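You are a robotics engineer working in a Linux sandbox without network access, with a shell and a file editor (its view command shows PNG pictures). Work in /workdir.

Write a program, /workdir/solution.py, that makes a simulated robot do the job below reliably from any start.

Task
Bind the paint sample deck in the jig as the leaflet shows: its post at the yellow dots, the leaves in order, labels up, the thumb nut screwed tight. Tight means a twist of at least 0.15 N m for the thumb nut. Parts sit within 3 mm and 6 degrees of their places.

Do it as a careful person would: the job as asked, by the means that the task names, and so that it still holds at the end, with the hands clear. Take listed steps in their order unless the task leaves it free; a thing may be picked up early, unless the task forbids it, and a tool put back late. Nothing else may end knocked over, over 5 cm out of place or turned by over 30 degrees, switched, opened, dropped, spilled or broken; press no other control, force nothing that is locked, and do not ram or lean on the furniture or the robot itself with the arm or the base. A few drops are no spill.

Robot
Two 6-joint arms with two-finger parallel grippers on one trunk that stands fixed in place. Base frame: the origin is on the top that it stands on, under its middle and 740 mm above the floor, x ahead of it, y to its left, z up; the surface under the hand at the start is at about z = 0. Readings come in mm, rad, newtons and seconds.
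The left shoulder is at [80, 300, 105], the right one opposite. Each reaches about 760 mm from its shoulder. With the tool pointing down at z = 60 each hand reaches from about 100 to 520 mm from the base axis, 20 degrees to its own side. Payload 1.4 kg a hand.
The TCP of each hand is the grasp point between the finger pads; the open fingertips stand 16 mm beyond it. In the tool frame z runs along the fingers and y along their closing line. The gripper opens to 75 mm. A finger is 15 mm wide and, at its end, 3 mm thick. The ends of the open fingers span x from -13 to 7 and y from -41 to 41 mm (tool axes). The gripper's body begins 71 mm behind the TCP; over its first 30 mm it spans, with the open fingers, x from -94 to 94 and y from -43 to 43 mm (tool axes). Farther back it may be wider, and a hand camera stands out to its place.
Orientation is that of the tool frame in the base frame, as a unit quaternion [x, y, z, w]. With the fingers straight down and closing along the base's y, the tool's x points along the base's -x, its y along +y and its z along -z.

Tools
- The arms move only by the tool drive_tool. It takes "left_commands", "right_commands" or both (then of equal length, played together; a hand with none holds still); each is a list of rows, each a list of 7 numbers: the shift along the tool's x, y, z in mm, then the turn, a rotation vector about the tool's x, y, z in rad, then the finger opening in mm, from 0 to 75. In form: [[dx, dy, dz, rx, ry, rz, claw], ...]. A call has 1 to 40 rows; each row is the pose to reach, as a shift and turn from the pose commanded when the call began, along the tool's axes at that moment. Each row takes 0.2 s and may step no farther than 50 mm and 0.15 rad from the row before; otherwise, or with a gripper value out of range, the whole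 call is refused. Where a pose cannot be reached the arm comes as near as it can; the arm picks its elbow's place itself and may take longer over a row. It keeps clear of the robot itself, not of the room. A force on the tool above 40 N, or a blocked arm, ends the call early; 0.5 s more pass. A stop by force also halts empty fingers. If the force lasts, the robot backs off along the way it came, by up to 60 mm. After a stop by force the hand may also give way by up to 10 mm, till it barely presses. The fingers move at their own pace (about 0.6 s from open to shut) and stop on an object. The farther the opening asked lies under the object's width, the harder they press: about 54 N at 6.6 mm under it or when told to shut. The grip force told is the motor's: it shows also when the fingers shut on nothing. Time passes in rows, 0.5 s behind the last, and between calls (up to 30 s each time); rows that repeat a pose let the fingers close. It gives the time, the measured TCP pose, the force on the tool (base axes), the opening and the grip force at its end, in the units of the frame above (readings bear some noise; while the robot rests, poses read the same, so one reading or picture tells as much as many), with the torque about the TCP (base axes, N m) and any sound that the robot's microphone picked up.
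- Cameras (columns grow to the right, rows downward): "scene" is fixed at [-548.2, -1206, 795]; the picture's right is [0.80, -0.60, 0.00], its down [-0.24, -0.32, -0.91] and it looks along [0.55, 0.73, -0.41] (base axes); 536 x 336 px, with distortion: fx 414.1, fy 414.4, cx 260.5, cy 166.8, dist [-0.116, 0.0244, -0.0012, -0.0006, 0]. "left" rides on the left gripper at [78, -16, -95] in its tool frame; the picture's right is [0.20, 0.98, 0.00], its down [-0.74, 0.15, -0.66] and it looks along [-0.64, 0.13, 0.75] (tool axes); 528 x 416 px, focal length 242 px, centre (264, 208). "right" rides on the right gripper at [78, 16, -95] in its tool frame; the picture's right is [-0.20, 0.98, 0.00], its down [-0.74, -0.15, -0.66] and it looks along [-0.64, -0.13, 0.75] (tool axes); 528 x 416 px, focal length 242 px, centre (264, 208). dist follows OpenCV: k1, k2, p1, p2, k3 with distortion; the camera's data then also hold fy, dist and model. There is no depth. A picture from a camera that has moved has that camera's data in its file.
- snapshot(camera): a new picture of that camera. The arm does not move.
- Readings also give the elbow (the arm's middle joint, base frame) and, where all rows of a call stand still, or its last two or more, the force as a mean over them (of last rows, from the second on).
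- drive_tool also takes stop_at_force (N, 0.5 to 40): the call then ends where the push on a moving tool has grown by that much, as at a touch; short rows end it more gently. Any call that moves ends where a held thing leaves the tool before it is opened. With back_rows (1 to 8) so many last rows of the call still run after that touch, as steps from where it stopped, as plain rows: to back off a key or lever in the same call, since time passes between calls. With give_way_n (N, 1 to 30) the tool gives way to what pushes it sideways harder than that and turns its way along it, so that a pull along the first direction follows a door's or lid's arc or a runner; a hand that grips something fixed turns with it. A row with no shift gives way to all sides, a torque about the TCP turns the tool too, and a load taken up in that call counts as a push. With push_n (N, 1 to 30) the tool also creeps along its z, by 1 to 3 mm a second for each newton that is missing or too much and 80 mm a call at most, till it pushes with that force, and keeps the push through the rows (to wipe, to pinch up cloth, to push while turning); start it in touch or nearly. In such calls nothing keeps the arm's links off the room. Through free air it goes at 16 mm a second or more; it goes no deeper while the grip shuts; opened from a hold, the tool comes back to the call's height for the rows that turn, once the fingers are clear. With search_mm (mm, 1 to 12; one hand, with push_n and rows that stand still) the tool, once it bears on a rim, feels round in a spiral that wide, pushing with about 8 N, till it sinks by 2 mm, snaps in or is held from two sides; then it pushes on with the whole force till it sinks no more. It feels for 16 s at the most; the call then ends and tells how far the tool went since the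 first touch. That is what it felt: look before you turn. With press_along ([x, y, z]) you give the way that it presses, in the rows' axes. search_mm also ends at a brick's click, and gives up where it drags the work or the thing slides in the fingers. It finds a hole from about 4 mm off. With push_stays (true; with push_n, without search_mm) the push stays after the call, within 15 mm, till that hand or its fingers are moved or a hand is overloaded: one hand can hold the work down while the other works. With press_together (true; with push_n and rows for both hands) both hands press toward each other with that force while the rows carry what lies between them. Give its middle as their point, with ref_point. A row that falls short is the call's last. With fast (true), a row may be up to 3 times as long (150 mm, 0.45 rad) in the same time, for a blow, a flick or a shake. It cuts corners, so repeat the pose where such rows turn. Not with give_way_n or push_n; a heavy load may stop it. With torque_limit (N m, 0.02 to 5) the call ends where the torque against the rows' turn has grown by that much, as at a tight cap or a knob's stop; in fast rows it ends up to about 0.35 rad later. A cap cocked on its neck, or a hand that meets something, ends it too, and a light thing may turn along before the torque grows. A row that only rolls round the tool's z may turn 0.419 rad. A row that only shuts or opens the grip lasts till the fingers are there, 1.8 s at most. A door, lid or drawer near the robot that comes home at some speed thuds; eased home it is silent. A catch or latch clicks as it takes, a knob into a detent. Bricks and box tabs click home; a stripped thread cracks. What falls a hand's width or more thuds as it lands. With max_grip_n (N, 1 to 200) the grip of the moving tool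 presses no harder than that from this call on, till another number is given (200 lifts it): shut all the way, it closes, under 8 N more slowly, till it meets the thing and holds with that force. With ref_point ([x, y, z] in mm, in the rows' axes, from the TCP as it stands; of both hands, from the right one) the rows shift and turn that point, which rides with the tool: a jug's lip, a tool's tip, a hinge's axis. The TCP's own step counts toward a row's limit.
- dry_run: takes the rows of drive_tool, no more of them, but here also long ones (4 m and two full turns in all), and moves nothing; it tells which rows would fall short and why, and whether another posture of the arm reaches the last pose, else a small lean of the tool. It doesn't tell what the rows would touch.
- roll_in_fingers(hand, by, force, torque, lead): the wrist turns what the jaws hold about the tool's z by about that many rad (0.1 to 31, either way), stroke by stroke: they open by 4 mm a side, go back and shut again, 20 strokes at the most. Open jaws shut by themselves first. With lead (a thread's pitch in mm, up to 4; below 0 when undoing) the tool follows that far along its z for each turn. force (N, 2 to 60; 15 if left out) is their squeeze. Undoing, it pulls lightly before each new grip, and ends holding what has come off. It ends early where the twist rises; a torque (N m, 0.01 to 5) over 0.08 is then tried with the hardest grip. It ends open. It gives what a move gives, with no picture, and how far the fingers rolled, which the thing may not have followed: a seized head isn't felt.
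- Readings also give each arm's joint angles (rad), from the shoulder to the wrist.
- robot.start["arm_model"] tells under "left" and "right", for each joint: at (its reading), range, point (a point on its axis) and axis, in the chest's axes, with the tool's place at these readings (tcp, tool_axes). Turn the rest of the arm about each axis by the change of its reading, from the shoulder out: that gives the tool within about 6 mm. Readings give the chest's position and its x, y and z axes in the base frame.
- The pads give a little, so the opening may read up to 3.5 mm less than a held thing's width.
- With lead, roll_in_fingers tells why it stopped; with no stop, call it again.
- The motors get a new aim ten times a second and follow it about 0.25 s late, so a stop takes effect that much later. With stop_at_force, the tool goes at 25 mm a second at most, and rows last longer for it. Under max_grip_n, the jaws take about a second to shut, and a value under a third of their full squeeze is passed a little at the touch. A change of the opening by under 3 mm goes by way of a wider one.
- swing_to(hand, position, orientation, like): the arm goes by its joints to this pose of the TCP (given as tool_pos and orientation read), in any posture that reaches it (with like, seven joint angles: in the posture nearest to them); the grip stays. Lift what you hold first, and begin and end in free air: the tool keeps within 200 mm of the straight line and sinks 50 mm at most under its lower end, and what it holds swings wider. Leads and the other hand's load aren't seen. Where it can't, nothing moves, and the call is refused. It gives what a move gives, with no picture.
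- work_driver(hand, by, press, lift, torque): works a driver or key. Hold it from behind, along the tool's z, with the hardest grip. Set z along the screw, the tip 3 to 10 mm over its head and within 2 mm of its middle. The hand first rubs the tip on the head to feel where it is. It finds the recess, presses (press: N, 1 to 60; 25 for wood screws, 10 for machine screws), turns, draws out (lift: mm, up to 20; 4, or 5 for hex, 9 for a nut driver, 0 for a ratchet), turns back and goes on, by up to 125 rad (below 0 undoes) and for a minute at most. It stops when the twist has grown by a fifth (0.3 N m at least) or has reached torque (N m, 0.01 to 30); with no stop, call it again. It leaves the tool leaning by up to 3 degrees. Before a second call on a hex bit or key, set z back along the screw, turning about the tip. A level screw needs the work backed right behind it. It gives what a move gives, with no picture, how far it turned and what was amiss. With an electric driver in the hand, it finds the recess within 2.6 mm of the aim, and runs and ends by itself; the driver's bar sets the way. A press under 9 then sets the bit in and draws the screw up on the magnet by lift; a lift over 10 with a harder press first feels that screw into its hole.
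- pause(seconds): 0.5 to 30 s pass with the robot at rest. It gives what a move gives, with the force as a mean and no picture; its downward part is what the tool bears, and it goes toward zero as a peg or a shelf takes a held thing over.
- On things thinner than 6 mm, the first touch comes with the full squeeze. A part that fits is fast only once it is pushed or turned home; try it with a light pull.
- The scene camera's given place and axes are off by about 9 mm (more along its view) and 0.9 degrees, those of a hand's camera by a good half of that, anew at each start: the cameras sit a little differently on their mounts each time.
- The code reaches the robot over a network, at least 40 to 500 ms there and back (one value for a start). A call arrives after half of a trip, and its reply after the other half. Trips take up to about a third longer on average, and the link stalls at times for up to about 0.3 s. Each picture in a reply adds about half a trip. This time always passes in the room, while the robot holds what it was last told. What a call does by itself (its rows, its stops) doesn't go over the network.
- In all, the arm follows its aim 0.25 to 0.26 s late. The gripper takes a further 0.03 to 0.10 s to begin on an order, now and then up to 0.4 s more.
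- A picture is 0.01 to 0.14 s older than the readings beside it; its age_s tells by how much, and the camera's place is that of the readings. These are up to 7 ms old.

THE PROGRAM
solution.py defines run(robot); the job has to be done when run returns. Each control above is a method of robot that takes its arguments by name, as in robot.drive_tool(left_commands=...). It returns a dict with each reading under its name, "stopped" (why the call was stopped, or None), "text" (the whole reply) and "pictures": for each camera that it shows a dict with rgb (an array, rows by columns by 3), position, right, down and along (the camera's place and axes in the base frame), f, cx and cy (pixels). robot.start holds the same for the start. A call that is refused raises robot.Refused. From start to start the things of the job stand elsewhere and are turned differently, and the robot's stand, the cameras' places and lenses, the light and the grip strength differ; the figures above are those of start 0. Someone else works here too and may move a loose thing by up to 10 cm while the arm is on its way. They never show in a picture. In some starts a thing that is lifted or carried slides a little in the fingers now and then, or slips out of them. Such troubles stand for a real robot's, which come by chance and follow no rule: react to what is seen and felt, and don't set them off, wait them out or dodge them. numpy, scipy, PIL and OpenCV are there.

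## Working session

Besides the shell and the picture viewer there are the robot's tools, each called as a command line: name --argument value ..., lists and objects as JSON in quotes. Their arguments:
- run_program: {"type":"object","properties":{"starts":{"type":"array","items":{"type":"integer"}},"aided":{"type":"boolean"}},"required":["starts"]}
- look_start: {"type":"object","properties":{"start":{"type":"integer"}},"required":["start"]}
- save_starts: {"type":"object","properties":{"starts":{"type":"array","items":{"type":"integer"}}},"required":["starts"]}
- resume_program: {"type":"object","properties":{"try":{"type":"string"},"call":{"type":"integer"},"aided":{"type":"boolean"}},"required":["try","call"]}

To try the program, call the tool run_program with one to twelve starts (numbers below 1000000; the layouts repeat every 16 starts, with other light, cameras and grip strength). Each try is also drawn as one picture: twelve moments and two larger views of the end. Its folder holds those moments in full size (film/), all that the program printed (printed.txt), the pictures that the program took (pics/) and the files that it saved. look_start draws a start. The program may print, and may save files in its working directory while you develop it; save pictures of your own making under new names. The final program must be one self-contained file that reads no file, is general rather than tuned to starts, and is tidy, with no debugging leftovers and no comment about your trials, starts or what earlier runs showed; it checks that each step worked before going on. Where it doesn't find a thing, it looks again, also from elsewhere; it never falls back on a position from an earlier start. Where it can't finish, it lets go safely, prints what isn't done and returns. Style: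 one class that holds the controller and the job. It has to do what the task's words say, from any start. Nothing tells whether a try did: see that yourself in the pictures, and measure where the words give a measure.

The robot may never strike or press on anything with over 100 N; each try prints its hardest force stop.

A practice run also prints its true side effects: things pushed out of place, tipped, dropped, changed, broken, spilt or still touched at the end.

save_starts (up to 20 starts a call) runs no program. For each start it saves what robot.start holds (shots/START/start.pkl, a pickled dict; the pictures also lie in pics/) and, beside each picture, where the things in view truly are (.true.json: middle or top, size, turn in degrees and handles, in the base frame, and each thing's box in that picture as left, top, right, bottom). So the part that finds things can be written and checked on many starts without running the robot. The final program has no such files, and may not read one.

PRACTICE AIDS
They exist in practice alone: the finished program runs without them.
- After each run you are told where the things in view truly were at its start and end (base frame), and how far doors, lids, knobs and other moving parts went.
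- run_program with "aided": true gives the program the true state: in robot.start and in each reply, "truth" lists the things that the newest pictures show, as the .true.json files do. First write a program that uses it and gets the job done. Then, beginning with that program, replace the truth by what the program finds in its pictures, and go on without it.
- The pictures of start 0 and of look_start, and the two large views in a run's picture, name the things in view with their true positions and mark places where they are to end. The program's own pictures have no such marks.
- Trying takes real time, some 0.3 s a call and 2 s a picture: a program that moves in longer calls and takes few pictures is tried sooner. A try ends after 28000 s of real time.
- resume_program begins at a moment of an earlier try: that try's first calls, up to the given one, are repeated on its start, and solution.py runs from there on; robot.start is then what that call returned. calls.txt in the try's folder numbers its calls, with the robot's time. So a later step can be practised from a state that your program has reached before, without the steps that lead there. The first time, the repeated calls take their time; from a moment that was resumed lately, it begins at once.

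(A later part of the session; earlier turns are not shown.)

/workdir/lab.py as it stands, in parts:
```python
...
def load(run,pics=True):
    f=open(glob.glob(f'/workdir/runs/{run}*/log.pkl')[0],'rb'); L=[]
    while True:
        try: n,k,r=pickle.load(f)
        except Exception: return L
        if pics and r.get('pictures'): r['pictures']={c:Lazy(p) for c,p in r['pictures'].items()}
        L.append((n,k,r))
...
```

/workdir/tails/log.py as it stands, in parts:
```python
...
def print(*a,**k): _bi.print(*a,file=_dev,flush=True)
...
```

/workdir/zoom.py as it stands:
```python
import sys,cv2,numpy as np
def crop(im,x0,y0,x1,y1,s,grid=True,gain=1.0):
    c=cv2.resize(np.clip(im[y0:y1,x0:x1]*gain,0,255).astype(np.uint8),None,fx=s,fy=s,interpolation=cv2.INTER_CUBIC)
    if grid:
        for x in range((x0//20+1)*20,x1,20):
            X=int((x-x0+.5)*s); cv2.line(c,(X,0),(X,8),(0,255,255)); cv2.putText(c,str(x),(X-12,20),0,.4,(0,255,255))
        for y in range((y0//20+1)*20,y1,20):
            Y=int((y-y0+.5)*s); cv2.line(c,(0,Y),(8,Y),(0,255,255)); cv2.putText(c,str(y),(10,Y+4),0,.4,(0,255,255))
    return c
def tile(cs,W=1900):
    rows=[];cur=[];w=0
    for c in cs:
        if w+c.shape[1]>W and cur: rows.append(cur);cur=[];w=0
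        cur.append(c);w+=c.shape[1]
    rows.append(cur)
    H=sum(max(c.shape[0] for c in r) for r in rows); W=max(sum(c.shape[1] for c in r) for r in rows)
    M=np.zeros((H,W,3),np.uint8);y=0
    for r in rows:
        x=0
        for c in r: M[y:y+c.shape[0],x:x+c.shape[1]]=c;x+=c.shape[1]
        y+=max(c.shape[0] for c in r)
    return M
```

```bash
cd /workdir; cat src/60_see.py src/62_track.py src/70_find.py; cat lab.py ov.py calls.py tails/j3.py
```

```text
    # ------------------------------------------------------------ what is known of things

    def placed(self, thing, state=None):
        """A thing's pose in the base frame; it rides with its parent, a hand or the jig."""
        state = self.state if state is None else state
        return self.frame_of(thing.parent, state) @ thing.base @ nudge(state[thing.slots])

    def frame_of(self, parent, state=None):
        if parent is None:
            return np.eye(4)
        return self.placed(parent, state) if parent is self.jig else self.tool(parent, state)

    def camera(self, arm, state=None):
        state = self.state if state is None else state
        return self.tool(arm, state) @ arm.mount @ nudge(state[arm.slots[30:]])

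    def assume(self, thing, T, sigma, parent=None):
        """Forgets what was known of a thing and takes it to be at a pose, give or take sigma."""
        thing.base, thing.parent = inverse(self.frame_of(parent)) @ T, parent
        self.state[thing.slots] = self.spread[thing.slots] = self.spread[:, thing.slots] = 0
        self.loosen(thing, sigma)

    def loosen(self, thing, sigma):
        self.spread[thing.slots, thing.slots] += np.square(sigma)

    def linearise(self, predict, slots, state):
        T = predict(state)
        rates, back = np.zeros((6, len(state))), inverse(T)
        for i in slots:
            rates[:, i] = step_of(back @ predict(state + 1e-5 * (np.arange(len(state)) == i))) / 1e-5
        return T, rates

    def learn(self, predict, slots, fit, floor, limit=np.inf):
        """Kalman update with a fitted pose, unless its surprise exceeds the limit. Tells whether it was made."""
        soften = np.linalg.inv(np.eye(6) + fit.curvature * np.square(floor))
        curvature, slope = soften @ fit.curvature, soften @ fit.slope
        state = self.state
        for _ in range(3):
            T, rates = self.linearise(predict, slots, state)
            miss = step_of(inverse(T) @ fit.pose) + rates @ (state - self.state)
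            relief = np.linalg.inv(np.eye(6) + curvature @ rates @ self.spread @ rates.T)
            pull = relief @ (curvature @ miss - slope)
            state = self.state + self.spread @ rates.T @ pull
        if pull @ (miss - np.linalg.solve(curvature + 1e-3 * np.eye(6), slope)) > limit:
            return False
        link = self.spread @ rates.T
        self.state, self.spread = state, self.spread - link @ relief @ curvature @ link.T
        self.spread = (self.spread + self.spread.T) / 2
        return True

    # ------------------------------------------------------------ looking

    def picture(self, arm, reply=None):
        reply = reply or self.robot.snapshot(camera=arm.name)
        view = make_view(reply["pictures"][arm.name])
        view.arm, arm.view = arm, view
        if not arm.calibrated and arm.width > OPEN - 2:
            arm.calibrated = self.calibrate_mount(arm, view)
        to_camera = inverse(self.camera(arm))
        view.blocked = silhouette(view, hand_shape(arm.width), to_camera @ self.tool(arm), 3)
        red, _, blue = np.median(view.rgb[view.blocked > 0], axis=0) + 1  # the grey hand tells the colour cast
        view.rgb = view.rgb * np.float32((red / blue) ** np.array([-0.4, 0.0, 0.4]))
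        load = silhouette(view, arm.held.shape, to_camera @ self.placed(arm.held), 2) if arm.held else 0
        view.past_load = masked(view, view.blocked | load)
        return view

    def calibrate_mount(self, arm, view):
        """Learns how the camera sits on the gripper from the outline of the open fingers."""
        def predict(state):
            return inverse(self.camera(arm, state)) @ self.tool(arm, state)

        shape = hand_shape(arm.width)
        T, rates = self.linearise(predict, arm.slots[30:], self.state)
        spread, best = rates @ self.spread @ rates.T, None
        for attempt in range(40):
            start = T @ nudge(self.random.multivariate_normal(np.zeros(6), spread) * min(attempt, 1.3))
            fit = fit_edges(view, shape, start, spread, 20, lambda T: finger_edges(view, shape, T))
            if fit and (best is None or fit.quality > best.quality):
                best = fit
            if best and best.quality > 0.8:
                break
        return bool(best) and best.quality > 0.6 and self.learn(predict, arm.slots[30:], best, FLOOR)

    def fit_thing(self, view, thing, start, spread, coarse, reach=5):
        """Fits a thing's edges near a pose, if wanted its colours first. Gives the fit only where both agree."""
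        to_camera = inverse(self.camera(view.arm))
        others = [(other.shape, to_camera @ self.placed(other)) for other in (self.jig, self.due)
                  if other is not thing and other.base is not None and (other is self.jig or other.parent)]

        def select(T):
            return visible_edges(view, thing.shape, T, others)

        plain, probes = view if thing is view.arm.held else view.past_load, thing.probes
        if thing is self.jig:
            probes = [(colour, weight, points[~hidden_by(thing.shape, points, inverse(start)[:3, 3])]) for colour, weight, points in probes]
            probes = [probe for probe in probes if len(probe[2]) > 2]
        if coarse:
            start = colour_fit(plain, probes, start, spread, self.random)
        fit = fit_edges(view, thing.shape, start, spread, reach, select)
        if fit is None:
            return None
        (score,), (shown,) = colour_score(plain, probes, fit.pose[None])
        fit.colour, fit.shown = score / max(shown, 0.05), shown
        aslant = thing.round * min(1.0, tilt_of(inverse(to_camera) @ fit.pose) / (16 * DEG)) ** 2
        fit.merit = (fit.quality - 0.3) * fit.colour * np.sqrt(shown) * (1 - 0.25 * aslant)
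        return fit if fit.quality > 0.5 and shown > 0.1 and (fit.colour > 0.2 or (thing.round and fit.quality > 0.75)) else None

    def relative(self, view, thing):
        """A thing's pose before the camera as a function of the filter's state, and the slots that this depends on."""
        slots = np.unique(np.r_[view.arm.slots, thing.slots, thing.parent.slots if thing.parent else []]).astype(int)
        return (lambda state: inverse(self.camera(view.arm, state)) @ self.placed(thing, state)), slots

    def best_fit(self, view, thing, T, spread, best=None):
        """Fits a thing in ever wider ways, until a fit is good."""
        tries = (0.3, False, 5), (1.0, True, 5), (1.0, False, 10), (1.0, True, 5), (2.0, False, 16), (2.0, True, 5)
        for slack, coarse, reach in tries[:1 if thing is self.post else None]:
            if best and best.quality > 0.75:
                break
            fit = self.fit_thing(view, thing, T, spread + np.diag(np.square(slack * SHIFTED)), coarse, reach)
            if fit and (best is None or fit.quality > best.quality + 0.03):
                best = fit
        return best

    def track(self, view, thing):
        """Finds a thing in the picture near where it is expected, and learns from that."""
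        predict, slots = self.relative(view, thing)
        if colour_score(view, thing.probes, predict(self.state)[None])[1][0] < 0.2:
            return None
        T, rates = self.linearise(predict, slots, self.state)
        best = self.best_fit(view, thing, T, rates @ self.spread @ rates.T)
        if thing is self.post:
            return best if best and best.quality > 0.7 and self.learn(predict, slots, best, FLOOR, 16) else None
        if best and not self.learn(predict, slots, best, FLOOR, 25):
            if thing is self.jig and view.arm.held:  # too little of it shows to believe in a jump
                return None
            self.loosen(thing, 3 * (SHIFTED * LEVEL if thing is self.jig else SHIFTED))
            self.learn(predict, slots, best, FLOOR)
        return best

    def search(self, view, thing, poses, spread, variants):
        """Sound fits of a thing, the best first, from variants of the likeliest of many poses."""
        to_camera, fits = inverse(self.camera(view.arm)), []
        score = colour_score(view if thing is view.arm.held else view.past_load, thing.probes, to_camera @ poses)[0]
        for _ in range(4):
            i = score.argmax()
            if score[i] < 0.2:
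                break
            fits += [self.fit_thing(view, thing, to_camera @ poses[i] @ variant, spread, True) for variant in variants]
            score[length(poses[:, :3, 3] - poses[i, :3, 3]) < (15 if thing.round else 30)] = -1
        fits = sorted((fit for fit in fits if fit and fit.colour > 0.35), key=lambda fit: -fit.merit)
        fits = [self.best_fit(view, thing, fit.pose, spread, fit) for fit in fits[:4]]
        least = (1.2 if thing.round or thing is self.back else 1.45) - 0.1 * min(thing.rounds, 2)
        return sorted((fit for fit in fits if fit.quality > 0.6 and fit.quality + fit.colour > least), key=lambda fit: -fit.merit)

    def spot(self, view, thing):
        """Seeks a thing anywhere on the table in this picture. The nut, and a part that was lost, may lie aslant."""
        colour, _, points = thing.probes[0]
        v, u = np.nonzero(cv2.blur(likeness(view.past_load, colour), (3, 3)) > 0.5)
        camera, height = self.camera(view.arm), 0.0 if thing is self.jig else 16.0
        rays = np.c_[(np.c_[u, v] - view.centre) / view.f, np.ones(len(u))] @ camera[:3, :3].T
        rays /= np.minimum(rays[:, 2:], -1e-3)
        ways = rays * (height + points[0, 2] - camera[2, 3])
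        near = np.flatnonzero((length(ways) < (350 if thing.round else 480)) & in_work_area(camera[:3, 3] + ways))
        if len(near) < 25:
            return False
        n, lost = 2500 if thing.round else 8000, thing.last is not None and thing is not self.jig
        aslant = lost * (self.random.random(n) < 0.7)
        axes = Rotation.from_rotvec(np.outer(self.random.uniform(-np.pi, np.pi, n), UP)) * Rotation.from_rotvec(
            self.random.normal(size=(n, 3)) * np.outer(aslant * (not thing.round), (20 * DEG, 10 * DEG, 0)))
        heights = height + points[0, 2] + aslant * self.random.uniform(-12, 50, n)
        poses = np.tile(np.eye(4), (n, 1, 1))
        poses[:, :3, :3] = axes.as_matrix()
        poses[:, :3, 3] = camera[:3, 3] + rays[self.random.choice(near, n)] * (heights - camera[2, 3])[:, None] - axes.apply(
            points[self.random.integers(len(points), size=n)])
        variants = [np.eye(4), flat(0, 0, 0, 0 if thing.round else np.pi)]
        if thing is self.nut or (lost and thing.round):
            variants += [pose(-5 * UP, turn(axis)) @ pose(5 * UP) for axis in ring(0, 0, 0, 35 * DEG, 6)]
        sigma = LYING * LEVEL if thing is self.jig else LYING * (1, 1, 1, 2, 2, 1) if lost and not thing.round else LYING
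        for fit in self.search(view, thing, poses, np.diag(np.square(sigma + SHIFTED * 2)), variants):
            T = camera @ fit.pose
            if unit(fit.pose[:3, 3]) @ fit.pose[:3, 2] < -0.35 and in_work_area(T[:3, 3]) and -15 < T[2, 3] < 90 and tilt_of(T) < 60 * DEG:
                mark, shown = colour_score(view.past_load, thing.probes[-1:], fit.pose[None])
                marked = mark > -0.7 * shown - 0.01 and (thing.rounds or shown > 0.45 * abs(thing.probes[-1][1]))
                lean = 1 + 1.5 * (lost or thing is self.nut)
                self.assume(thing, flat(*T[:2, 3], height, heading_of(T)), sigma * (3, 3, 1 + 2 * lost, lean, lean, 1))
                if fit.shown > 0.6 and marked and self.learn(*self.relative(view, thing), fit, FLOOR, 25):
                    return True
                thing.base = None
                break
        return False

    def regain(self, view, thing):
        """Seeks the held part where it may have slid or swung to in the fingers."""
        T, pivot = self.placed(thing), pose(carry(self.in_hand(view.arm), PAD))
        sigma = np.array([6, 6, 6, 8 * DEG, 15 * DEG, (70 if view.arm.span < 10 else 8) * DEG])
        poses = scatter(T @ pivot, np.diag(np.square(sigma)), 6000, self.random)[0] @ inverse(pivot)
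        for fit in self.search(view, thing, poses, np.diag(np.square(3 * SHIFTED)), [np.eye(4)]):
            found = self.camera(view.arm) @ fit.pose
            if distance_to(thing.shape, carry(inverse(found) @ self.tool(view.arm), [PAD]))[0] < 12:
                self.assume(thing, found, 3 * SHIFTED, view.arm)
                self.learn(*self.relative(view, thing), fit, FLOOR)
                print("  REGAINED", (step_of(inverse(T) @ found) / (1, 1, 1, DEG, DEG, DEG)).round())  # DEV
                return fit
        return None

    def lose(self, thing, trouble):
        """Gives up what was believed of a thing's place, and the step in hand with it."""
        thing.last, thing.sought = thing.last if thing.base is None else self.placed(thing)[:3, 3], set()
        for part in self.parts:
            if part is thing or (part.parent is thing and part not in self.stack):
                part.base = part.parent = None
        for arm in self.arms:
            arm.held = None if arm.held is thing else arm.held
        thing.base = None
        raise RuntimeError(f"the {thing.name} {trouble}")

    def confirm(self, arm, thing):
        """Looks at a part before it is gripped. Tells whether it lies as believed, or else was found anew near by."""
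        view = self.picture(arm)
        fit = self.track(view, thing)
        if fit and fit.quality > (0.6 if thing in (self.back, self.washer) else 0.85) - 0.05 * thing.tries:
            return True
        thing.last = self.placed(thing)[:3, 3]
        if not self.spot(view, thing):
            self.lose(thing, "isn't where it was")
        return False

    def lookout(self, arm, x, y, z, heading):
        """The most upright tool pose that the arm reaches at this place, if any."""
        axis = np.cross(unit((x, y, 0) - arm.point[0] * (1, 1, 0)), UP)
        poses = (pose((x, y, z), turn(axis * lean * DEG)) @ pointing_down(0, 0, 0, heading * DEG) for lean in range(0, 61, 5))
        return next((T for T in poses if self.intrusion(carry(T, hand_points(OPEN))).max() < 0 and self.reaches(
            arm, T, margin=4 * DEG)), None)

    def park(self, arm):
        """Sends an arm back to its own side, clear of everything. Tells whether it had to move."""
        x, y, z = self.tool(arm)[:3, 3]
        away = y / arm.point[0, 1] < 0.8 or x > 330 or z < 90
        if away:
            self.travel(arm, pointing_down(250, arm.point[0, 1], 130), 95)
        return away

    def make_room(self, arm):
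        return self.park(self.arms[arm is self.arms[0]])

    def survey(self, place, stray):
        """Looks for all that isn't yet in the jig from one place, or from somewhere near it."""
        arm = self.arms[place[0]]
        goal = self.lookout(arm, *place[1:] + stray * self.random.uniform(-1, 1, 4) * (40, 40, 15, 25))
        for thing in self.things:
            thing.sought.add(place)
        if goal is None:
            return
        if goal[1, 3] / arm.point[0, 1] < 0.6:
            self.make_room(arm)
        self.travel(arm, goal, 105, width=None if arm.held else OPEN)
        view = self.picture(arm)
        for thing in (self.jig, *self.parts):
            if thing.parent is None:
                (self.spot if thing.base is None else self.track)(view, thing)

    def find(self, thing):
        """Looks round the table until the thing's place is known, first near where it was last."""
        places = LOOKOUTS if thing.last is None else sorted(LOOKOUTS, key=lambda place: length(
            thing.last[:2] - carry(flat(*place[1:4], place[4] * DEG), (30, 0, 0))[:2]))
        for place in places:
            if thing.base is None and place not in thing.sought:
                self.survey(place, thing.rounds > 0)
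        thing.sought, thing.rounds = set(), thing.rounds + 1 if thing.base is None else 0
        require(thing.base is not None, f"the {thing.name} isn't to be seen")
import pickle,glob,json,sys,time
open('/tmp/all.py','w').write(''.join(open(_f).read() for _f in sorted(glob.glob('/workdir/src/*.py')))); exec(compile(open('/tmp/all.py').read(),'/tmp/all.py','exec'))
from zoom import crop,tile
np.set_printoptions(precision=2,suppress=True,linewidth=200)
class Lazy(dict):
    def __getitem__(s,k):
        v=dict.__getitem__(s,k); return cv2.imdecode(np.frombuffer(v,np.uint8),1) if k=='rgb' else v
def load(run,pics=True):
    f=open(glob.glob(f'/workdir/runs/{run}*/log.pkl')[0],'rb'); L=[]
    while True:
        try: n,k,r=pickle.load(f)
        except Exception: return L
        if pics and r.get('pictures'): r['pictures']={c:Lazy(p) for c,p in r['pictures'].items()}
        L.append((n,k,r))
def binder(L): return DeckBinder(SimpleNamespace(start=L[0][2]))
def show(rgb,s=1,gamma=.8): return cv2.resize((255*(np.asarray(rgb)[::-1,::-1,::-1]/255)**gamma).astype(np.uint8),None,fx=s,fy=s,interpolation=cv2.INTER_CUBIC)
def overlay(v,items,s=2,gamma=.8,box=None):
    im=cv2.resize((255*(v.rgb[...,::-1]/255)**gamma).astype(np.uint8),None,fx=s,fy=s,interpolation=cv2.INTER_CUBIC)
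    for it in items:
        sh,T=it[:2]
        if len(it)>2 and it[2] is not None: i,good=it[2].index,it[2].good
        else: i=visible_edges(v,sh,T); good=np.ones(len(i))*2
        for u,g in zip(project(v,carry(T,sh.point[i])),good): cv2.circle(im,tuple(((u+.5)*s*16-8).astype(int)),12,[(0,0,255),(0,255,0),(255,255,0)][int(g)],-1,cv2.LINE_AA,4)
    im=im[::-1,::-1]
    if box is not None: im=im[max(0,int(box[1]*s)):int(box[3]*s),max(0,int(box[0]*s)):int(box[2]*s)]
    return im.copy()
def first(f):
    r=pickle.load(open(f+'/log.pkl','rb'))[2]
    for p in r['pictures'].values(): p['rgb']=cv2.imdecode(np.frombuffer(p['rgb'],np.uint8),1)
    return r
NAMES={'binding jig':'jig','black washer':'washer'}
def truth_of(L):
    T={}
    for n,k,r in L:
        tr=r.get('truth') or []
        for t in (tr['things'] if isinstance(tr,dict) else tr): T[NAMES.get(t['name'],t['name'].replace(' sample',''))]=t
    return T
def true_pose(t,name):
    x,y,z=t['centre']; h=(t['yaw']+90)*DEG
    if name=='jig': return flat(x,y,0,h)
    return flat(x,y,{'back cover':z-16.5,'thumb nut':z+6.5}.get(name,z+1),h)
class Replay:
    class Refused(Exception): pass
    class End(BaseException): pass
    def __init__(s,L,stop=10**9): s.L=L; s.start=L[0][2]; s.n=0; s.stop=stop; s.last={}; s.truth={}; s.t=0
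    def __getattr__(s,name):
        def call(**k):
            if s.n+1>=len(s.L) or s.n>=s.stop: raise s.End()
            s.n+=1; n,kw,r=s.L[s.n]
            if n!=name: print('DIVERGED at',s.n,n,name); raise s.End()
            s.t=r.get('time_s',s.t); tr=r.get('truth') or []; s.truth.update({t['name']:t for t in (tr['things'] if isinstance(tr,dict) else tr)}); s.last={**s.last,**r}; return r
        return call
def replay(run,stop=10**9,quiet=True,src=None):
    """re-runs the try's own program on its log up to call stop; gives the binder and the log"""
    import io,contextlib,os
    L=load(run); code=open(src or glob.glob(f'/workdir/runs/{run}*/solution.py')[0]).read(); g={'__name__':'sol'}; exec(compile(code.replace("open('dev.txt','w')","__import__('sys').stdout" if not quiet else "open('/dev/null','w')"),'sol','exec'),g); R=Replay(L,stop); g['Logger']=lambda r:r; box=[]
    init=g['DeckBinder'].__init__
    def grab(s,r): box.append(s); init(s,r)
    g['DeckBinder'].__init__=grab
    if 'restore' in g:
        rs=g['restore']
        def grab2(*a): box.append(rs(*a)); return box[-1]
        g['restore']=grab2
    with contextlib.redirect_stdout(io.StringIO() if quiet else sys.stdout):
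        try: g['run'](R)
        except (Replay.End,SystemExit): pass
    return box[0],L

def freeze(b):
    d=dict(b.__dict__); d.pop('robot'); d.pop('readings',None); keep=[(a,a.view) for a in b.arms]; sh=[(t,t.shape,t.probes) for t in b.things]
    for a in b.arms: a.view=None
    for t in b.things: t.shape=None
    s=pickle.dumps(d)
    for a,v in keep: a.view=v
    for t,x,p in sh: t.shape=x
    return s
def thaw(s):
    b=DeckBinder.__new__(DeckBinder); b.__dict__.update(pickle.loads(s))
    for t,(n,shape,probes) in zip(b.things,THINGS):
        t.shape=shape
        if t is not b.jig: t.probes=probes
    b.jig.shape=jig_shape(min(9,len(b.stack))); return b
_cache={}
def states(run):
    """binder states just before each snapshot of a run (cached), and its log"""
    import os,io,contextlib
    if run in _cache: return _cache[run]
    L=load(run); f='/tmp/st_%s.pkl'%run
    if not os.path.exists(f):
        S={}; box=[]
        class Rec(Replay):
            def __getattr__(s,name):
                c=Replay.__getattr__(s,name)
                def call(**k):
                    if name=='snapshot': S[s.n+1]=freeze(box[0]); __import__('gc').collect()
                    return c(**k)
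                return call
        code=open(glob.glob(f'/workdir/runs/{run}*/solution.py')[0]).read(); g={'__name__':'sol'}; exec(compile(code.replace("open('dev.txt','w')","open('/dev/null','w')"),'sol','exec'),g); R=Rec(L,int(os.environ.get('STOP',10**9))); g['Logger']=lambda r:r
        init=g['DeckBinder'].__init__
        def grab(s,r): box.append(s); init(s,r)
        g['DeckBinder'].__init__=grab
        if 'restore' in g:
            rs=g['restore']
            def grab2(*a): box.append(rs(*a)); return box[-1]
            g['restore']=grab2
        try: g['run'](R)
        except (Replay.End,SystemExit): pass
        pickle.dump(S,open(f,'wb'))
    _cache[run]=pickle.load(open(f,'rb')),L
    return _cache[run]
def at(run,c):
    """binder before picture c, the arm, the view and the truth so far"""
    S,L=states(run); b=thaw(S[c]); arm=b.arms[L[c][1]['camera']=='right']; return b,arm,b.picture(arm,L[c][2]),truth_of(L[:c+1])
def surveys():
    """(run, call, binder, view, truth) for all cached survey pictures"""
    for run,L,tr in pickle.load(open('/tmp/survey.pkl','rb')):
        for n,k,r in L:
            if r.get('pictures'): r['pictures']={c:Lazy(p) for c,p in r['pictures'].items()}
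        b=binder(L)
        for a in b.arms: b.picture(a,L[0][2])
        for c,(n,k,r) in enumerate(L):
            if 'left_tool_pos' in r: b.take_readings(r)
            if n=='snapshot':
                st=b.state.copy(),b.spread.copy(); yield run,c,b,b.picture(b.arms[k['camera']=='right'],r),tr
                b.state,b.spread=st
                for t in b.things: t.base=None
from lab import *
# ov.py run:call ... : believed poses before the picture (cyan) of due part, jig, post; true pose (magenta) of the due part
ims=[]; s=1.25
for a in sys.argv[1:]:
    if ':' in a: run,a=a.split(':')
    c=int(a); b,arm,v,tr=at(run,c); tc=inverse(b.camera(arm))
    im=overlay(v,[(t.shape,tc@b.placed(t)) for t in (b.due,b.jig,b.post) if t.base is not None and (t.parent is not b.jig or b.jig.base is not None)],s)
    cv2.putText(im,f'{run[-3:]}:{c}',(5,18),0,.6,(0,255,255),2); ims.append(im)
n=3 if len(ims)>4 else 2
while len(ims)%n: ims.append(0*ims[0])
cv2.imwrite('v/a.png',np.vstack([np.hstack(ims[i:i+n]) for i in range(0,len(ims),n)]))
from lab import *
# calls.py run a b [arm]
L=load(sys.argv[1],False); nm=sys.argv[4] if len(sys.argv)>4 else 'left'
for c in range(int(sys.argv[2]),int(sys.argv[3])+1):
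    n,k,r=L[c]
    if nm+'_tool_pos' not in r: print(c,n,r.get('refused','')); continue
    rows=k.get(nm+'_commands',[]); T=DeckBinder.read_pose(r,nm)
    print(c,n[:5],len(rows),np.round(rows[-1],2) if rows else '',r[nm+'_tool_pos'],'h%.1f t%.1f'%(heading_of(T)/DEG%360-180,180-tilt_of(T)/DEG),'F',r[nm+'_wrist_force'],'M',r[nm+'_wrist_torque'][2],'w',r[nm+'_width'],(r['stopped'] or '')[:40])
def _report(b,tag,fits):
    th=b.due; e=step_of(inverse(b.seat(th))@b.placed(th)); o=b.offset(th)
    entry=JIG_STOP-JIG_BED if th is b.back else POST_HEIGHT-THICK*(len(b.stack)-1)
    t=getattr(b.robot,'truth',{}).get({'washer':'black washer'}.get(th.name,th.name.replace(' leaf',' sample leaf')))
    print('   ',b.robot.n,tag,' '.join('%d/%d/%d'%(len(f.index),f.quality*100,f.colour*100) if f else '-' for f in fits),(o[0]-(0,0,entry*(tag in('aside','over','low','aim','sunk','up')))).round(1),(e[3:5] if th.round else e[3:])/DEG//.1*.1,*((t['centre'],t['yaw']) if t else ()))
DeckBinder.report=_report
_add=DeckBinder.add
def _add2(b,thing):
    print(thing.name,'call',b.robot.n,'t',round(b.robot.t),'cpu',round(_time.process_time()))
    return _add(b,thing)
DeckBinder.add=_add2
def run(robot):
    R=Logger(robot)
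    try: DeckBinder(R).bind()
    except Exception: say(_tb.format_exc()[-900:])
    print('END call',R.n,'t',round(R.t),'cpu',round(_time.process_time()))
```

```bash
cd /workdir; grep -n "thumb nut call" runs/032_start368/dev.txt; awk '/thumb nut call/{f=1} f' runs/032_start368/dev.txt | head -90 | cut -c1-170
```

```text
109:thumb nut call 300 t 421 cpu 36
thumb nut call 300 t 421 cpu 36
  plan right 59 15 [ 238.72 -222.8    21.66] 4 [  0.   1. -11.] 19.0
    311 lifted 44/100/84 210/68/39 - [-149.  -275.6  -19.7] [-0.5 -0.4] [237.0, -224.0, 43.0] -122.0
  grip [-0.6 -0.3 -1.   0.1  0.5  0.2] 25.0 in hand [-1.1  0.2 -0.9  0.6  0.   0. ] 1.0
    313 aside 44/79/88 259/79/93 30/76/100 [ 1.5 -3.  19.4] [-0.3  0.2] [388.0, 47.0, 91.0] -89.0
    315 over 44/81/80 256/81/96 - [-0.4 -1.8  3.6] [-0.8  1.1] [386.0, 48.0, 75.0] -89.0
    317 aim 44/81/82 260/81/97 - [-1.5 -2.5  4.2] [-0.6  1.1] [385.0, 48.0, 76.0] -89.0
        miss [ 0.6 -0. ]
    319 sunk 44/81/81 257/80/95 - [-1.8 -3.2 -0.6] [-1.1  1.7] [385.0, 47.0, 72.0] -89.0
  FELT [-0.01 -0.23  0.2 ]
    321 up 44/81/80 260/78/98 - [-1.5 -2.7  4.4] [-0.8  1.2] [385.0, 48.0, 76.0] -89.0
    330 aim 44/84/78 248/77/95 - [-0.4 -0.   0.1] [-0.2  0.9] [386.0, 51.0, 72.0] -88.0
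        miss [-0.7 -0.5]
    339 aim 44/81/81 248/79/95 - [-0.2  0.1  2.1] [0.  0.4] [387.0, 51.0, 74.0] -89.0
        miss [-0.5 -0.5]
    341 sunk 44/88/80 244/81/94 - [-0.4 -1.3 -2.4] [-0.5  0.7] [386.0, 50.0, 69.0] -89.0
    345 done 68/92/95 120/83/76 - [-0.3  0.2  7. ] [ 0.5 -1.3] [387.0, 50.0, 69.0] 162.0
  tighten left 110.0 -110.0 0
    348 above 68/91/95 285/79/93 - [ 0.6 -0.3  6. ] [ 0.4 -1.6] [387.0, 50.0, 69.0] 162.0
    350 stroke 68/97/86 270/80/93 - [ 0.4 -0.4  5.9] [ 0.1 -1.4] [387.0, 50.0, 69.0] 162.0
      width 25.0 twist 0.0 idle []
    357 stroke 69/95/90 266/83/91 - [ 0.8 -1.   5.2] [-0.1 -1.2] [387.0, 49.0, 68.0] -57.0
      width 25.0 twist 0.0 idle [0.08]
    365 stroke 69/97/91 267/77/93 - [ 0.8 -0.9  4.8] [-0.2 -1. ] [387.0, 50.0, 68.0] 85.0
      width 24.6 twist 0.0 idle [0.05]
    373 stroke 69/95/94 267/80/93 - [ 0.7 -0.6  4.4] [-0.4 -0.9] [387.0, 50.0, 67.0] -125.0
      width 23.4 twist 0.0 idle [0.04]
    381 stroke 69/98/92 267/81/93 - [ 0.7 -0.7  4.1] [-0.5 -0.7] [387.0, 50.0, 66.0] 12.0
      width 24.2 twist 0.0 idle [0.03]
    389 stroke 69/97/94 267/80/93 - [ 0.8 -0.7  3.4] [-0.8 -0.5] [387.0, 50.0, 66.0] 148.0
      width 24.2 twist -0.02 idle [0.09]
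    398 stroke 68/94/94 268/81/93 - [ 0.8 -0.7  2.6] [-0.8 -0.6] [387.0, 50.0, 65.0] -71.0
      width 24.6 twist -0.02 idle [0.04]
    407 stroke 68/98/95 271/80/92 - [ 1.  -1.1  2.2] [-0.9 -0.5] [388.0, 50.0, 65.0] 70.0
      width 24.6 twist -0.04 idle [0.06]
    417 stroke 69/95/95 261/81/92 - [ 1.2 -1.1  1.7] [-0.8 -0.5] [388.0, 50.0, 64.0] -148.0
      width 24.6 twist -0.03 idle [0.03]
    428 stroke 68/94/97 259/82/92 - [ 1.2 -1.4  1.1] [-0.9 -0.6] [388.0, 50.0, 63.0] -8.0
      width 24.6 twist 0.01 idle [0.04]
  #433 STOP drive_tool stopped in row 8 (left hand): the torque grew by the amount asked; the commanded pose is now the measured one
    439 stroke 68/100/95 266/78/87 - [-0.1  1.   1.4] [-1.5 -1.2] [386.0, 52.0, 64.0] 177.0
      width 23.0 twist 0.06 idle [0.06]
  #445 STOP drive_tool stopped in row 3 (left hand): the torque grew by the amount asked; the commanded pose is now the measured one
    450 stroke 68/66/92 267/79/71 - [1.4 4.6 2.8] [-1.3 -1.5] [388.0, 55.0, 65.0] 178.0
Trouble: the thumb nut isn't on the post.
   at 450
  plan left -88 10 [391.73  56.19  69.16] 7 [  1.  -1. -11.] 19.0
    461 lifted 45/88/77 244/68/41 - [ 0.5  5.8 26.3] [-7.9 -3.4] [387.0, 56.0, 89.0] -177.0
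  grip [-0.4  0.3  0.7 -0.1  0.3  0. ] 25.0 in hand [-0.6  0.2  0.9  1.1  0.1 -0.2] 0.89
    463 aside 42/66/85 - - [ -3.9 -56.4  15.7] [1.7 2.2] [383.0, -7.0, 88.0] -77.0
Trouble: the jig isn't where it was.
   at 463
Trouble: the jig isn't to be seen.
   at 487
Trouble: the jig isn't to be seen.
   at 511
    519 aside 42/97/79 - - [ -2.1 -56.   17.4] [0.3 3.6] [386.0, -5.0, 88.0] -77.0
Trouble: the jig isn't where it was.
   at 519
Trouble: the jig isn't to be seen.
   at 543
Trouble: the jig isn't to be seen.
   at 567
Trouble: the jig isn't to be seen.
   at 592
Trouble: the jig isn't to be seen.
   at 615
  #621 STOP drive_tool stopped in row 15 (left hand): the held thing left the tool; the commanded pose is now the measured one
  #622 STOP swing_to stopped (left hand): the held thing left the tool; the commanded pose is now the measured one
Trouble: the thumb nut slipped out of the fingers.
   at 623
Trouble: the jig isn't to be seen.
   at 639
  plan left -113 10 [208.62 234.47  50.4 ] 7 [ -0.   1. -11.] 19.0
    654 lifted 43/97/95 222/89/47 - [-179.8  184.6   10.2] [-3.3 -2.6] [206.0, 233.0, 72.0] -148.0
  grip [ 0.2  0.5 -0.6  0.3  0.4 -0.5] 24.6 in hand [-0.7  0.3  0.6  0.5  1.6 -0.6] 0.98
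  #656 STOP drive_tool stopped in row 19 (left hand): the held thing left the tool; the commanded pose is now the measured one
Trouble: the thumb nut slipped out of the fingers.
   at 658
  plan left -59 10 [194.63  66.98  42.71] 8 [  1.   0. -11.] 19.0
    672 lifted 42/100/90 242/61/35 - [-197.4   21.1   -0.9] [0.5 1.3] [192.0, 69.0, 61.0] -86.0
  grip [-1.9 -0.2 -1.9  0.1 -0.5 -0. ] 23.4 in hand [-1.8  0.2  0.  -0.3 -1.6  0.2] 1.0
    674 aside - - - [ -7.7 -61.   19.7] [0.1 1.5] [379.0, -11.0, 92.0] 9.0
Trouble: the jig isn't where it was.
   at 674
Trouble: the jig isn't to be seen.
   at 698
    706 aside - - - [ -5.6 -55.3  20.2] [0.7 1.3] [379.0, -7.0, 91.0] 10.0
Trouble: the jig isn't where it was.
   at 706
```

```bash
cd /workdir; timeout 100 python3 calls.py 032_start368 426 462 left | cut -c1-220; cat > t42.py <<'E'
from lab import *
L=load(sys.argv[1],False)
for c in range(int(sys.argv[2]),int(sys.argv[3])+1):
    tr=L[c][2].get('truth')
    if tr:
        tr=tr['things'] if isinstance(tr,dict) else tr
        print(c,' | '.join('%s %s %s'%(t['name'][:6],[int(x) for x in t['centre']],int(t['yaw'])) for t in tr if t['name'][:3] in ('bin','bac','fro','thu','pur','red','bla')))
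E
timeout 100 python3 t42.py 032_start368 410 464
```

```text
426 drive 18 [-0.37 -1.8  -2.12 -0.01 -0.   -2.34 41.  ] [385.7, 43.6, 75.7] h-15.4 t2.3 F [-2.4, 1.7, -1.3] M -0.04 w 40.6 
427 drive 11 [ 0.52 -1.4  -0.49  0.   -0.   -1.5  41.  ] [385.4, 43.8, 77.1] h71.0 t2.4 F [4.6, -2.8, 1.0] M -0.04 w 40.6 
428 snapshot 
429 drive 2 [-2.35 -0.59  1.09 -0.01 -0.   -0.   41.  ] [385.8, 45.2, 75.6] h71.3 t2.2 F [0.6, -0.3, -0.4] M -0.02 w 40.6 
430 drive 3 [0. 0. 0. 0. 0. 0. 0.] [386.5, 45.5, 75.9] h71.5 t2.4 F [1.3, -2.2, 0.3] M 0.05 w 24.6 
431 drive 2 [ 0.48  0.53  8.78 -0.02 -0.    0.18  0.  ] [385.7, 45.2, 75.1] h62.0 t2.2 F [-5.3, 2.8, 0.0] M 0.1 w 24.6 
432 drive 17 [ 0.83 -1.09 -4.68  0.01 -0.02  2.31  0.  ] [387.7, 44.0, 77.4] h-69.2 t2.3 F [3.2, -4.5, 5.9] M 0.13 w 24.6 
433 drive 10 [-1.03  0.9  -2.34 -0.01 -0.    1.36  0.  ] [388.4, 46.0, 79.1] h-121.5 t2.5 F [-4.8, 4.0, -0.6] M -0.05 w 23.0 stopped in row 8 (left hand): the torque
434 swing 0  [388.7, 45.7, 79.3] h-121.2 t2.5 F [0.1, 1.3, -0.5] M 0.02 w 23.0 
435 swing 0  [388.5, 45.8, 79.3] h-121.2 t2.5 F [-1.4, -0.7, 5.8] M 0.12 w 23.0 
436 drive 3 [ 0.  0.  0.  0.  0.  0. 41.] [388.7, 45.8, 79.4] h-121.2 t2.5 F [0.2, -1.3, 0.2] M 0.07 w 41.0 
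437 drive 17 [-1.94 -1.27 -0.79 -0.   -0.   -2.3  41.  ] [385.4, 44.4, 75.7] h9.2 t2.3 F [5.9, -3.9, 1.1] M -0.03 w 41.0 
438 drive 8 [ 0.85 -1.06 -0.62  0.   -0.   -1.07 41.  ] [385.2, 43.3, 77.1] h70.8 t2.4 F [4.1, -3.9, 1.1] M -0.06 w 41.0 
439 snapshot 
440 drive 2 [-2.03 -0.5   0.74 -0.   -0.   -0.   41.  ] [385.4, 43.9, 76.9] h71.2 t2.4 F [2.8, -3.0, 1.2] M -0.03 w 41.0 
441 drive 2 [-0.17 -0.22  1.11 -0.   -0.    0.01 41.  ] [384.5, 45.1, 76.5] h71.1 t2.1 F [-2.8, 1.1, -0.8] M 0.03 w 41.0 
442 drive 2 [-0.27 -0.2  -1.33  0.   -0.01 -0.02 41.  ] [384.6, 44.8, 76.4] h71.7 t2.4 F [-4.8, 3.9, -2.1] M -0.06 w 41.0 
443 drive 3 [0. 0. 0. 0. 0. 0. 0.] [385.9, 45.5, 76.9] h72.1 t2.4 F [0.8, -0.2, 2.2] M -0.02 w 24.2 
444 drive 2 [ 0.64  1.16  9.23 -0.02  0.    0.19  0.  ] [385.7, 44.3, 76.2] h62.7 t2.2 F [-4.8, 1.4, 0.4] M 0.15 w 23.0 
445 drive 17 [ 1.15 -1.01 -4.3   0.01 -0.01  2.3   0.  ] [386.2, 44.1, 76.6] h57.0 t1.7 F [3.8, -3.8, -0.4] M -0.13 w 23.0 stopped in row 3 (left hand): the torque
446 swing 0  [386.2, 43.8, 76.6] h57.1 t1.7 F [1.9, 1.0, 4.7] M 0.0 w 23.0 
447 swing 0  [386.2, 44.0, 76.8] h57.1 t1.7 F [-0.3, 0.6, 0.3] M 0.06 w 23.0 
448 drive 3 [ 0.  0.  0.  0.  0.  0. 41.] [386.1, 44.1, 76.8] h57.0 t1.7 F [-0.8, 0.3, -0.2] M 0.03 w 41.0 
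449 drive 2 [-0.66  0.23 -3.05  0.02 -0.   -0.26 41.  ] [386.7, 44.4, 76.4] h71.4 t2.0 F [3.7, -2.6, 1.2] M -0.04 w 41.0 
450 snapshot 
451 drive 16 [  0.11 131.05 -87.25   0.1   -0.02   1.62  75.  ] [260.4, 83.7, 159.5] h-20.8 t6.5 F [3.7, -2.6, 2.2] M 0.01 w 74.9 
452 snapshot 
453 dry_run 
454 drive 11 [-134.74   17.52   52.43    0.2    -0.17    1.17   45.  ] [392.4, 49.2, 126.0] h-89.9 t17.0 F [0.8, -1.3, 1.7] M 0.1 w 44.9 
455 snapshot 
456 drive 5 [12.24 -5.54 26.76  0.   -0.02 -0.01 45.  ] [389.8, 52.1, 92.6] h-89.3 t17.4 F [3.2, -3.7, 1.0] M 0.06 w 44.9 
457 snapshot 
458 drive 4 [ 4.18  0.16 12.76 -0.   -0.    0.   45.  ] [389.6, 52.4, 78.4] h-89.2 t17.7 F [4.3, -3.5, 1.7] M 0.01 w 44.9 
459 drive 3 [0. 0. 0. 0. 0. 0. 0.] [389.3, 52.0, 78.5] h-89.1 t18.0 F [1.3, -1.3, 0.3] M 0.09 w 25.0 
460 drive 4 [ -9.65   1.23 -28.24   0.     0.01  -0.     0.  ] [388.6, 52.9, 101.9] h-89.1 t17.7 F [-3.0, 1.0, -4.1] M 0.12 w 25.0 
461 snapshot 
462 drive 19 [-63.73  -6.53  27.08  -0.52   0.06  -2.05   0.  ] [384.2, -11.0, 100.8] h32.4 t12.3 F [-5.6, 4.2, -4.9] M -0.08 w 23.4 
410 bindin [330, 50, 31] -90 | back c [330, 50, 46] -90 | purple [329, 50, 32] -90 | red sa [329, 50, 49] -90 | front  [329, 50, 52] -90 | black  [386, 50, 55] 149 | thumb  [387, 50, 65] 70
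411 bindin [330, 50, 31] -90 | back c [329, 50, 46] -90 | purple [329, 50, 31] -90 | red sa [329, 50, 49] -90 | front  [329, 50, 52] -90 | black  [386, 50, 55] 149 | thumb  [386, 50, 65] 61
412 bindin [330, 50, 31] -90 | back c [331, 50, 46] -90 | purple [331, 50, 32] -90 | red sa [330, 50, 50] -90 | front  [330, 50, 53] -90 | black  [387, 50, 56] 149 | thumb  [388, 50, 64] -70
413 bindin [330, 50, 31] -90 | back c [331, 50, 46] -90 | purple [331, 50, 32] -90 | red sa [330, 50, 50] -90 | front  [330, 50, 53] -90 | black  [387, 50, 55] 148 | thumb  [388, 50, 64] -148
414 bindin [330, 50, 31] -90 | back c [331, 50, 46] -90 | purple [330, 50, 31] -90 | red sa [330, 50, 49] -90 | front  [330, 50, 52] -90 | black  [387, 50, 55] 149 | thumb  [388, 50, 64] -148
415 bindin [330, 50, 31] -90 | back c [331, 50, 46] -90 | purple [330, 50, 31] -90 | red sa [330, 50, 49] -90 | front  [330, 50, 52] -90 | black  [387, 50, 55] 149 | thumb  [388, 50, 64] -148
416 bindin [330, 50, 31] -90 | back c [331, 50, 46] -90 | purple [330, 50, 31] -90 | red sa [330, 50, 49] -90 | front  [330, 50, 52] -90 | black  [387, 50, 55] 149 | thumb  [388, 50, 64] -148
417 bindin [330, 50, 31] -90 | back c [331, 50, 46] -90 | purple [330, 50, 31] -90 | red sa [330, 50, 49] -90 | front  [330, 50, 52] -90 | black  [387, 50, 55] 149 | thumb  [388, 50, 64] -148
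418 bindin [330, 50, 31] -90 | back c [331, 50, 46] -90 | purple [330, 50, 31] -90 | red sa [330, 50, 49] -90 | front  [330, 50, 52] -90 | black  [387, 50, 55] 149 | thumb  [388, 50, 64] -148
419 bindin [330, 50, 31] -90 | back c [331, 50, 46] -90 | purple [330, 50, 31] -90 | red sa [330, 50, 49] -90 | front  [330, 50, 52] -90 | black  [387, 50, 55] 149 | thumb  [388, 50, 64] -148
420 bindin [330, 50, 31] -90 | back c [331, 50, 46] -90 | purple [330, 50, 31] -90 | red sa [330, 50, 49] -90 | front  [330, 50, 52] -90 | black  [387, 50, 55] 149 | thumb  [388, 50, 64] -148
421 bindin [330, 50, 31] -90 | back c [331, 50, 46] -90 | purple [330, 50, 32] -90 | red sa [330, 50, 49] -90 | front  [330, 50, 52] -90 | black  [387, 50, 55] 149 | thumb  [388, 50, 64] -148
422 bindin [330, 50, 31] -90 | back c [330, 50, 46] -91 | purple [329, 50, 32] -90 | red sa [329, 50, 49] -91 | front  [329, 50, 52] -91 | black  [386, 50, 55] 148 | thumb  [387, 50, 64] -157
423 bindin [330, 50, 31] -90 | back c [331, 50, 46] -91 | purple [330, 50, 32] -90 | red sa [330, 50, 50] -90 | front  [330, 50, 53] -90 | black  [387, 50, 55] 148 | thumb  [388, 50, 64] 71
424 bindin [330, 50, 31] -90 | back c [331, 50, 45] -91 | purple [330, 50, 31] -90 | red sa [330, 50, 49] -91 | front  [330, 50, 52] -91 | black  [387, 49, 55] 148 | thumb  [388, 49, 63] -8
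425 bindin [330, 50, 31] -90 | back c [331, 50, 46] -91 | purple [330, 50, 31] -90 | red sa [330, 50, 49] -91 | front  [330, 50, 52] -91 | black  [387, 50, 55] 148 | thumb  [388, 50, 63] -8
426 bindin [330, 50, 31] -90 | back c [331, 50, 46] -91 | purple [330, 50, 31] -90 | red sa [330, 50, 49] -91 | front  [330, 50, 52] -91 | black  [387, 50, 55] 148 | thumb  [388, 50, 63] -8
427 bindin [330, 50, 31] -90 | back c [331, 50, 46] -91 | purple [330, 50, 31] -90 | red sa [330, 50, 49] -91 | front  [330, 50, 52] -91 | black  [387, 50, 55] 148 | thumb  [388, 50, 63] -8
428 bindin [330, 50, 31] -90 | back c [331, 50, 46] -91 | purple [330, 50, 31] -90 | red sa [330, 50, 49] -91 | front  [330, 50, 52] -91 | black  [387, 50, 55] 148 | thumb  [388, 50, 63] -8
429 bindin [330, 50, 31] -90 | back c [331, 50, 46] -91 | purple [330, 50, 31] -90 | red sa [330, 50, 49] -91 | front  [330, 50, 52] -91 | black  [387, 50, 55] 148 | thumb  [388, 50, 63] -8
430 bindin [330, 50, 31] -90 | back c [330, 50, 46] -90 | purple [330, 50, 31] -90 | red sa [329, 50, 49] -90 | front  [329, 50, 52] -90 | black  [386, 50, 55] 149 | thumb  [387, 50, 63] -7
431 bindin [330, 50, 31] -90 | back c [330, 50, 46] -90 | purple [329, 50, 32] -90 | red sa [329, 50, 49] -90 | front  [329, 50, 52] -90 | black  [386, 50, 55] 149 | thumb  [387, 50, 63] -17
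432 bindin [330, 50, 31] -90 | back c [331, 50, 46] -91 | purple [330, 50, 32] -90 | red sa [330, 50, 50] -90 | front  [330, 50, 53] -90 | black  [387, 50, 55] 149 | thumb  [388, 50, 63] -147
433 bindin [330, 50, 31] -90 | back c [330, 51, 46] -90 | purple [330, 50, 32] -90 | red sa [329, 51, 50] -89 | front  [329, 51, 53] -89 | black  [386, 51, 56] 149 | thumb  [387, 51, 64] 173
434 bindin [330, 50, 31] -90 | back c [330, 50, 46] -91 | purple [330, 50, 32] -90 | red sa [329, 50, 50] -89 | front  [329, 50, 53] -89 | black  [386, 50, 56] 148 | thumb  [387, 50, 64] 173
435 bindin [330, 50, 31] -90 | back c [330, 51, 46] -91 | purple [329, 50, 32] -90 | red sa [329, 50, 50] -89 | front  [329, 51, 53] -89 | black  [386, 50, 56] 148 | thumb  [387, 50, 64] 173
436 bindin [330, 50, 31] -90 | back c [330, 51, 46] -90 | purple [329, 51, 32] -90 | red sa [329, 51, 50] -88 | front  [329, 51, 53] -88 | black  [386, 51, 56] 148 | thumb  [387, 52, 64] 175
437 bindin [330, 50, 31] -90 | back c [329, 51, 46] -90 | purple [329, 51, 32] -90 | red sa [328, 51, 50] -88 | front  [328, 51, 53] -88 | black  [386, 51, 56] 148 | thumb  [386, 52, 64] 177
438 bindin [330, 50, 31] -90 | back c [329, 51, 46] -90 | purple [329, 51, 32] -90 | red sa [328, 51, 50] -88 | front  [328, 51, 53] -88 | black  [386, 51, 56] 148 | thumb  [386, 52, 64] 177
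439 bindin [330, 50, 31] -90 | back c [329, 51, 46] -90 | purple [329, 51, 32] -90 | red sa [328, 51, 50] -88 | front  [328, 51, 53] -88 | black  [386, 51, 56] 148 | thumb  [386, 52, 64] 177
440 bindin [330, 50, 31] -90 | back c [329, 51, 46] -90 | purple [329, 51, 32] -90 | red sa [328, 51, 50] -88 | front  [328, 51, 53] -88 | black  [386, 51, 56] 148 | thumb  [386, 52, 64] 177
441 bindin [330, 50, 31] -90 | back c [329, 51, 46] -90 | purple [329, 51, 32] -90 | red sa [328, 51, 50] -88 | front  [328, 51, 53] -88 | black  [386, 51, 56] 148 | thumb  [386, 52, 64] 177
442 bindin [330, 50, 31] -90 | back c [329, 51, 46] -90 | purple [329, 51, 32] -90 | red sa [328, 51, 50] -88 | front  [328, 51, 53] -88 | black  [386, 51, 56] 148 | thumb  [386, 52, 64] 177
443 bindin [330, 50, 31] -90 | back c [330, 51, 47] -90 | purple [330, 51, 33] -90 | red sa [329, 51, 50] -88 | front  [329, 51, 53] -88 | black  [386, 51, 56] 148 | thumb  [387, 52, 64] 178
444 bindin [330, 50, 31] -90 | back c [330, 51, 48] -91 | purple [330, 50, 34] -90 | red sa [329, 51, 51] -89 | front  [329, 51, 54] -89 | black  [387, 50, 56] 148 | thumb  [387, 51, 64] 176
445 bindin [330, 50, 31] -90 | back c [331, 51, 48] -90 | purple [330, 50, 35] -90 | red sa [330, 51, 52] -88 | front  [330, 51, 55] -88 | black  [388, 50, 56] 148 | thumb  [388, 52, 64] 171
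446 bindin [330, 50, 31] -90 | back c [331, 51, 49] -90 | purple [330, 50, 35] -90 | red sa [331, 51, 53] -88 | front  [331, 51, 56] -88 | black  [388, 50, 57] 148 | thumb  [389, 51, 65] 171
447 bindin [330, 50, 31] -90 | back c [331, 51, 49] -90 | purple [331, 50, 35] -90 | red sa [331, 51, 53] -88 | front  [331, 51, 56] -88 | black  [388, 50, 57] 148 | thumb  [389, 52, 65] 171
448 bindin [330, 50, 31] -90 | back c [331, 52, 49] -89 | purple [330, 50, 35] -89 | red sa [330, 52, 53] -87 | front  [330, 53, 56] -87 | black  [388, 52, 58] 149 | thumb  [388, 55, 65] 174
449 bindin [330, 50, 31] -90 | back c [331, 52, 49] -89 | purple [330, 50, 35] -89 | red sa [330, 52, 53] -87 | front  [330, 53, 56] -87 | black  [387, 52, 58] 150 | thumb  [388, 55, 65] 177
450 bindin [330, 50, 31] -90 | back c [330, 52, 49] -89 | purple [330, 50, 35] -89 | red sa [330, 52, 53] -87 | front  [330, 52, 56] -87 | black  [387, 52, 58] 150 | thumb  [388, 55, 65] 178
451 bindin [330, 50, 31] -90 | back c [330, 52, 49] -89 | purple [330, 50, 35] -89 | red sa [329, 52, 53] -87 | front  [330, 53, 56] -87 | black  [387, 52, 58] 150 | thumb  [387, 56, 66] -178
452 bindin [330, 50, 31] -90 | back c [330, 52, 49] -89 | purple [330, 50, 35] -89 | red sa [329, 52, 53] -87 | front  [330, 53, 56] -87 | black  [387, 52, 58] 150 | thumb  [387, 56, 66] -178
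453 bindin [330, 50, 31] -90 | back c [330, 52, 49] -89 | purple [330, 50, 35] -89 | red sa [329, 52, 53] -87 | front  [330, 53, 56] -87 | black  [387, 52, 58] 150 | thumb  [387, 56, 66] -178
454 bindin [330, 50, 31] -90 | back c [330, 52, 49] -89 | purple [330, 50, 35] -89 | red sa [329, 52, 53] -87 | front  [330, 53, 56] -87 | black  [387, 52, 58] 150 | thumb  [387, 56, 66] -178
455 bindin [330, 50, 31] -90 | back c [330, 52, 49] -89 | purple [330, 50, 35] -89 | red sa [329, 52, 53] -87 | front  [330, 53, 56] -87 | black  [387, 52, 58] 150 | thumb  [387, 56, 66] -178
456 bindin [330, 50, 31] -90 | back c [330, 52, 49] -89 | purple [330, 50, 35] -89 | red sa [329, 52, 53] -87 | front  [330, 53, 56] -87 | black  [387, 52, 58] 150 | thumb  [387, 56, 66] -178
457 bindin [330, 50, 31] -90 | back c [330, 52, 49] -89 | purple [330, 50, 35] -89 | red sa [329, 52, 53] -87 | front  [330, 53, 56] -87 | black  [387, 52, 58] 150 | thumb  [387, 56, 66] -178
458 bindin [330, 50, 31] -90 | back c [330, 52, 49] -89 | purple [330, 50, 35] -89 | red sa [329, 52, 53] -87 | front  [330, 53, 56] -87 | black  [387, 52, 58] 150 | thumb  [387, 56, 66] -178
459 bindin [330, 50, 31] -90 | back c [330, 52, 50] -89 | purple [330, 50, 36] -89 | red sa [330, 52, 53] -87 | front  [330, 52, 56] -87 | black  [387, 52, 58] 150 | thumb  [388, 55, 66] -178
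460 bindin [330, 50, 31] -90 | back c [330, 53, 72] -90 | purple [329, 51, 58] -89 | red sa [329, 53, 76] -87 | front  [329, 53, 79] -87 | black  [387, 53, 81] 149 | thumb  [387, 56, 89] -177
461 bindin [330, 50, 31] -90 | back c [330, 53, 72] -90 | purple [329, 51, 58] -89 | red sa [329, 53, 76] -87 | front  [329, 53, 79] -87 | black  [387, 53, 81] 149 | thumb  [387, 56, 89] -177
462 bindin [330, 50, 31] -90 | back c [388, -64, 73] 7 | purple [387, -65, 59] 8 | red sa [390, -65, 76] 10 | front  [390, -64, 79] 10 | black  [383, -7, 80] -112 | thumb  [383, -7, 88] -77
463 bindin [330, 50, 31] -90 | back c [388, -64, 73] 7 | purple [387, -65, 59] 8 | red sa [390, -65, 76] 10 | front  [390, -64, 79] 10 | black  [383, -7, 80] -112 | thumb  [383, -7, 88] -77
464 bindin [330, 50, 31] -90 | back c [214, 52, 134] -46 | purple [211, 53, 120] -46 | red sa [215, 51, 137] -43 | front  [216, 50, 140] -43 | black  [257, 91, 137] -165 | thumb  [258, 91, 145] -130
```

```bash
cd /workdir; STOP=470 timeout 550 python3 ov.py 032_start368:428 439 450 461
```

```text
(no output)
```

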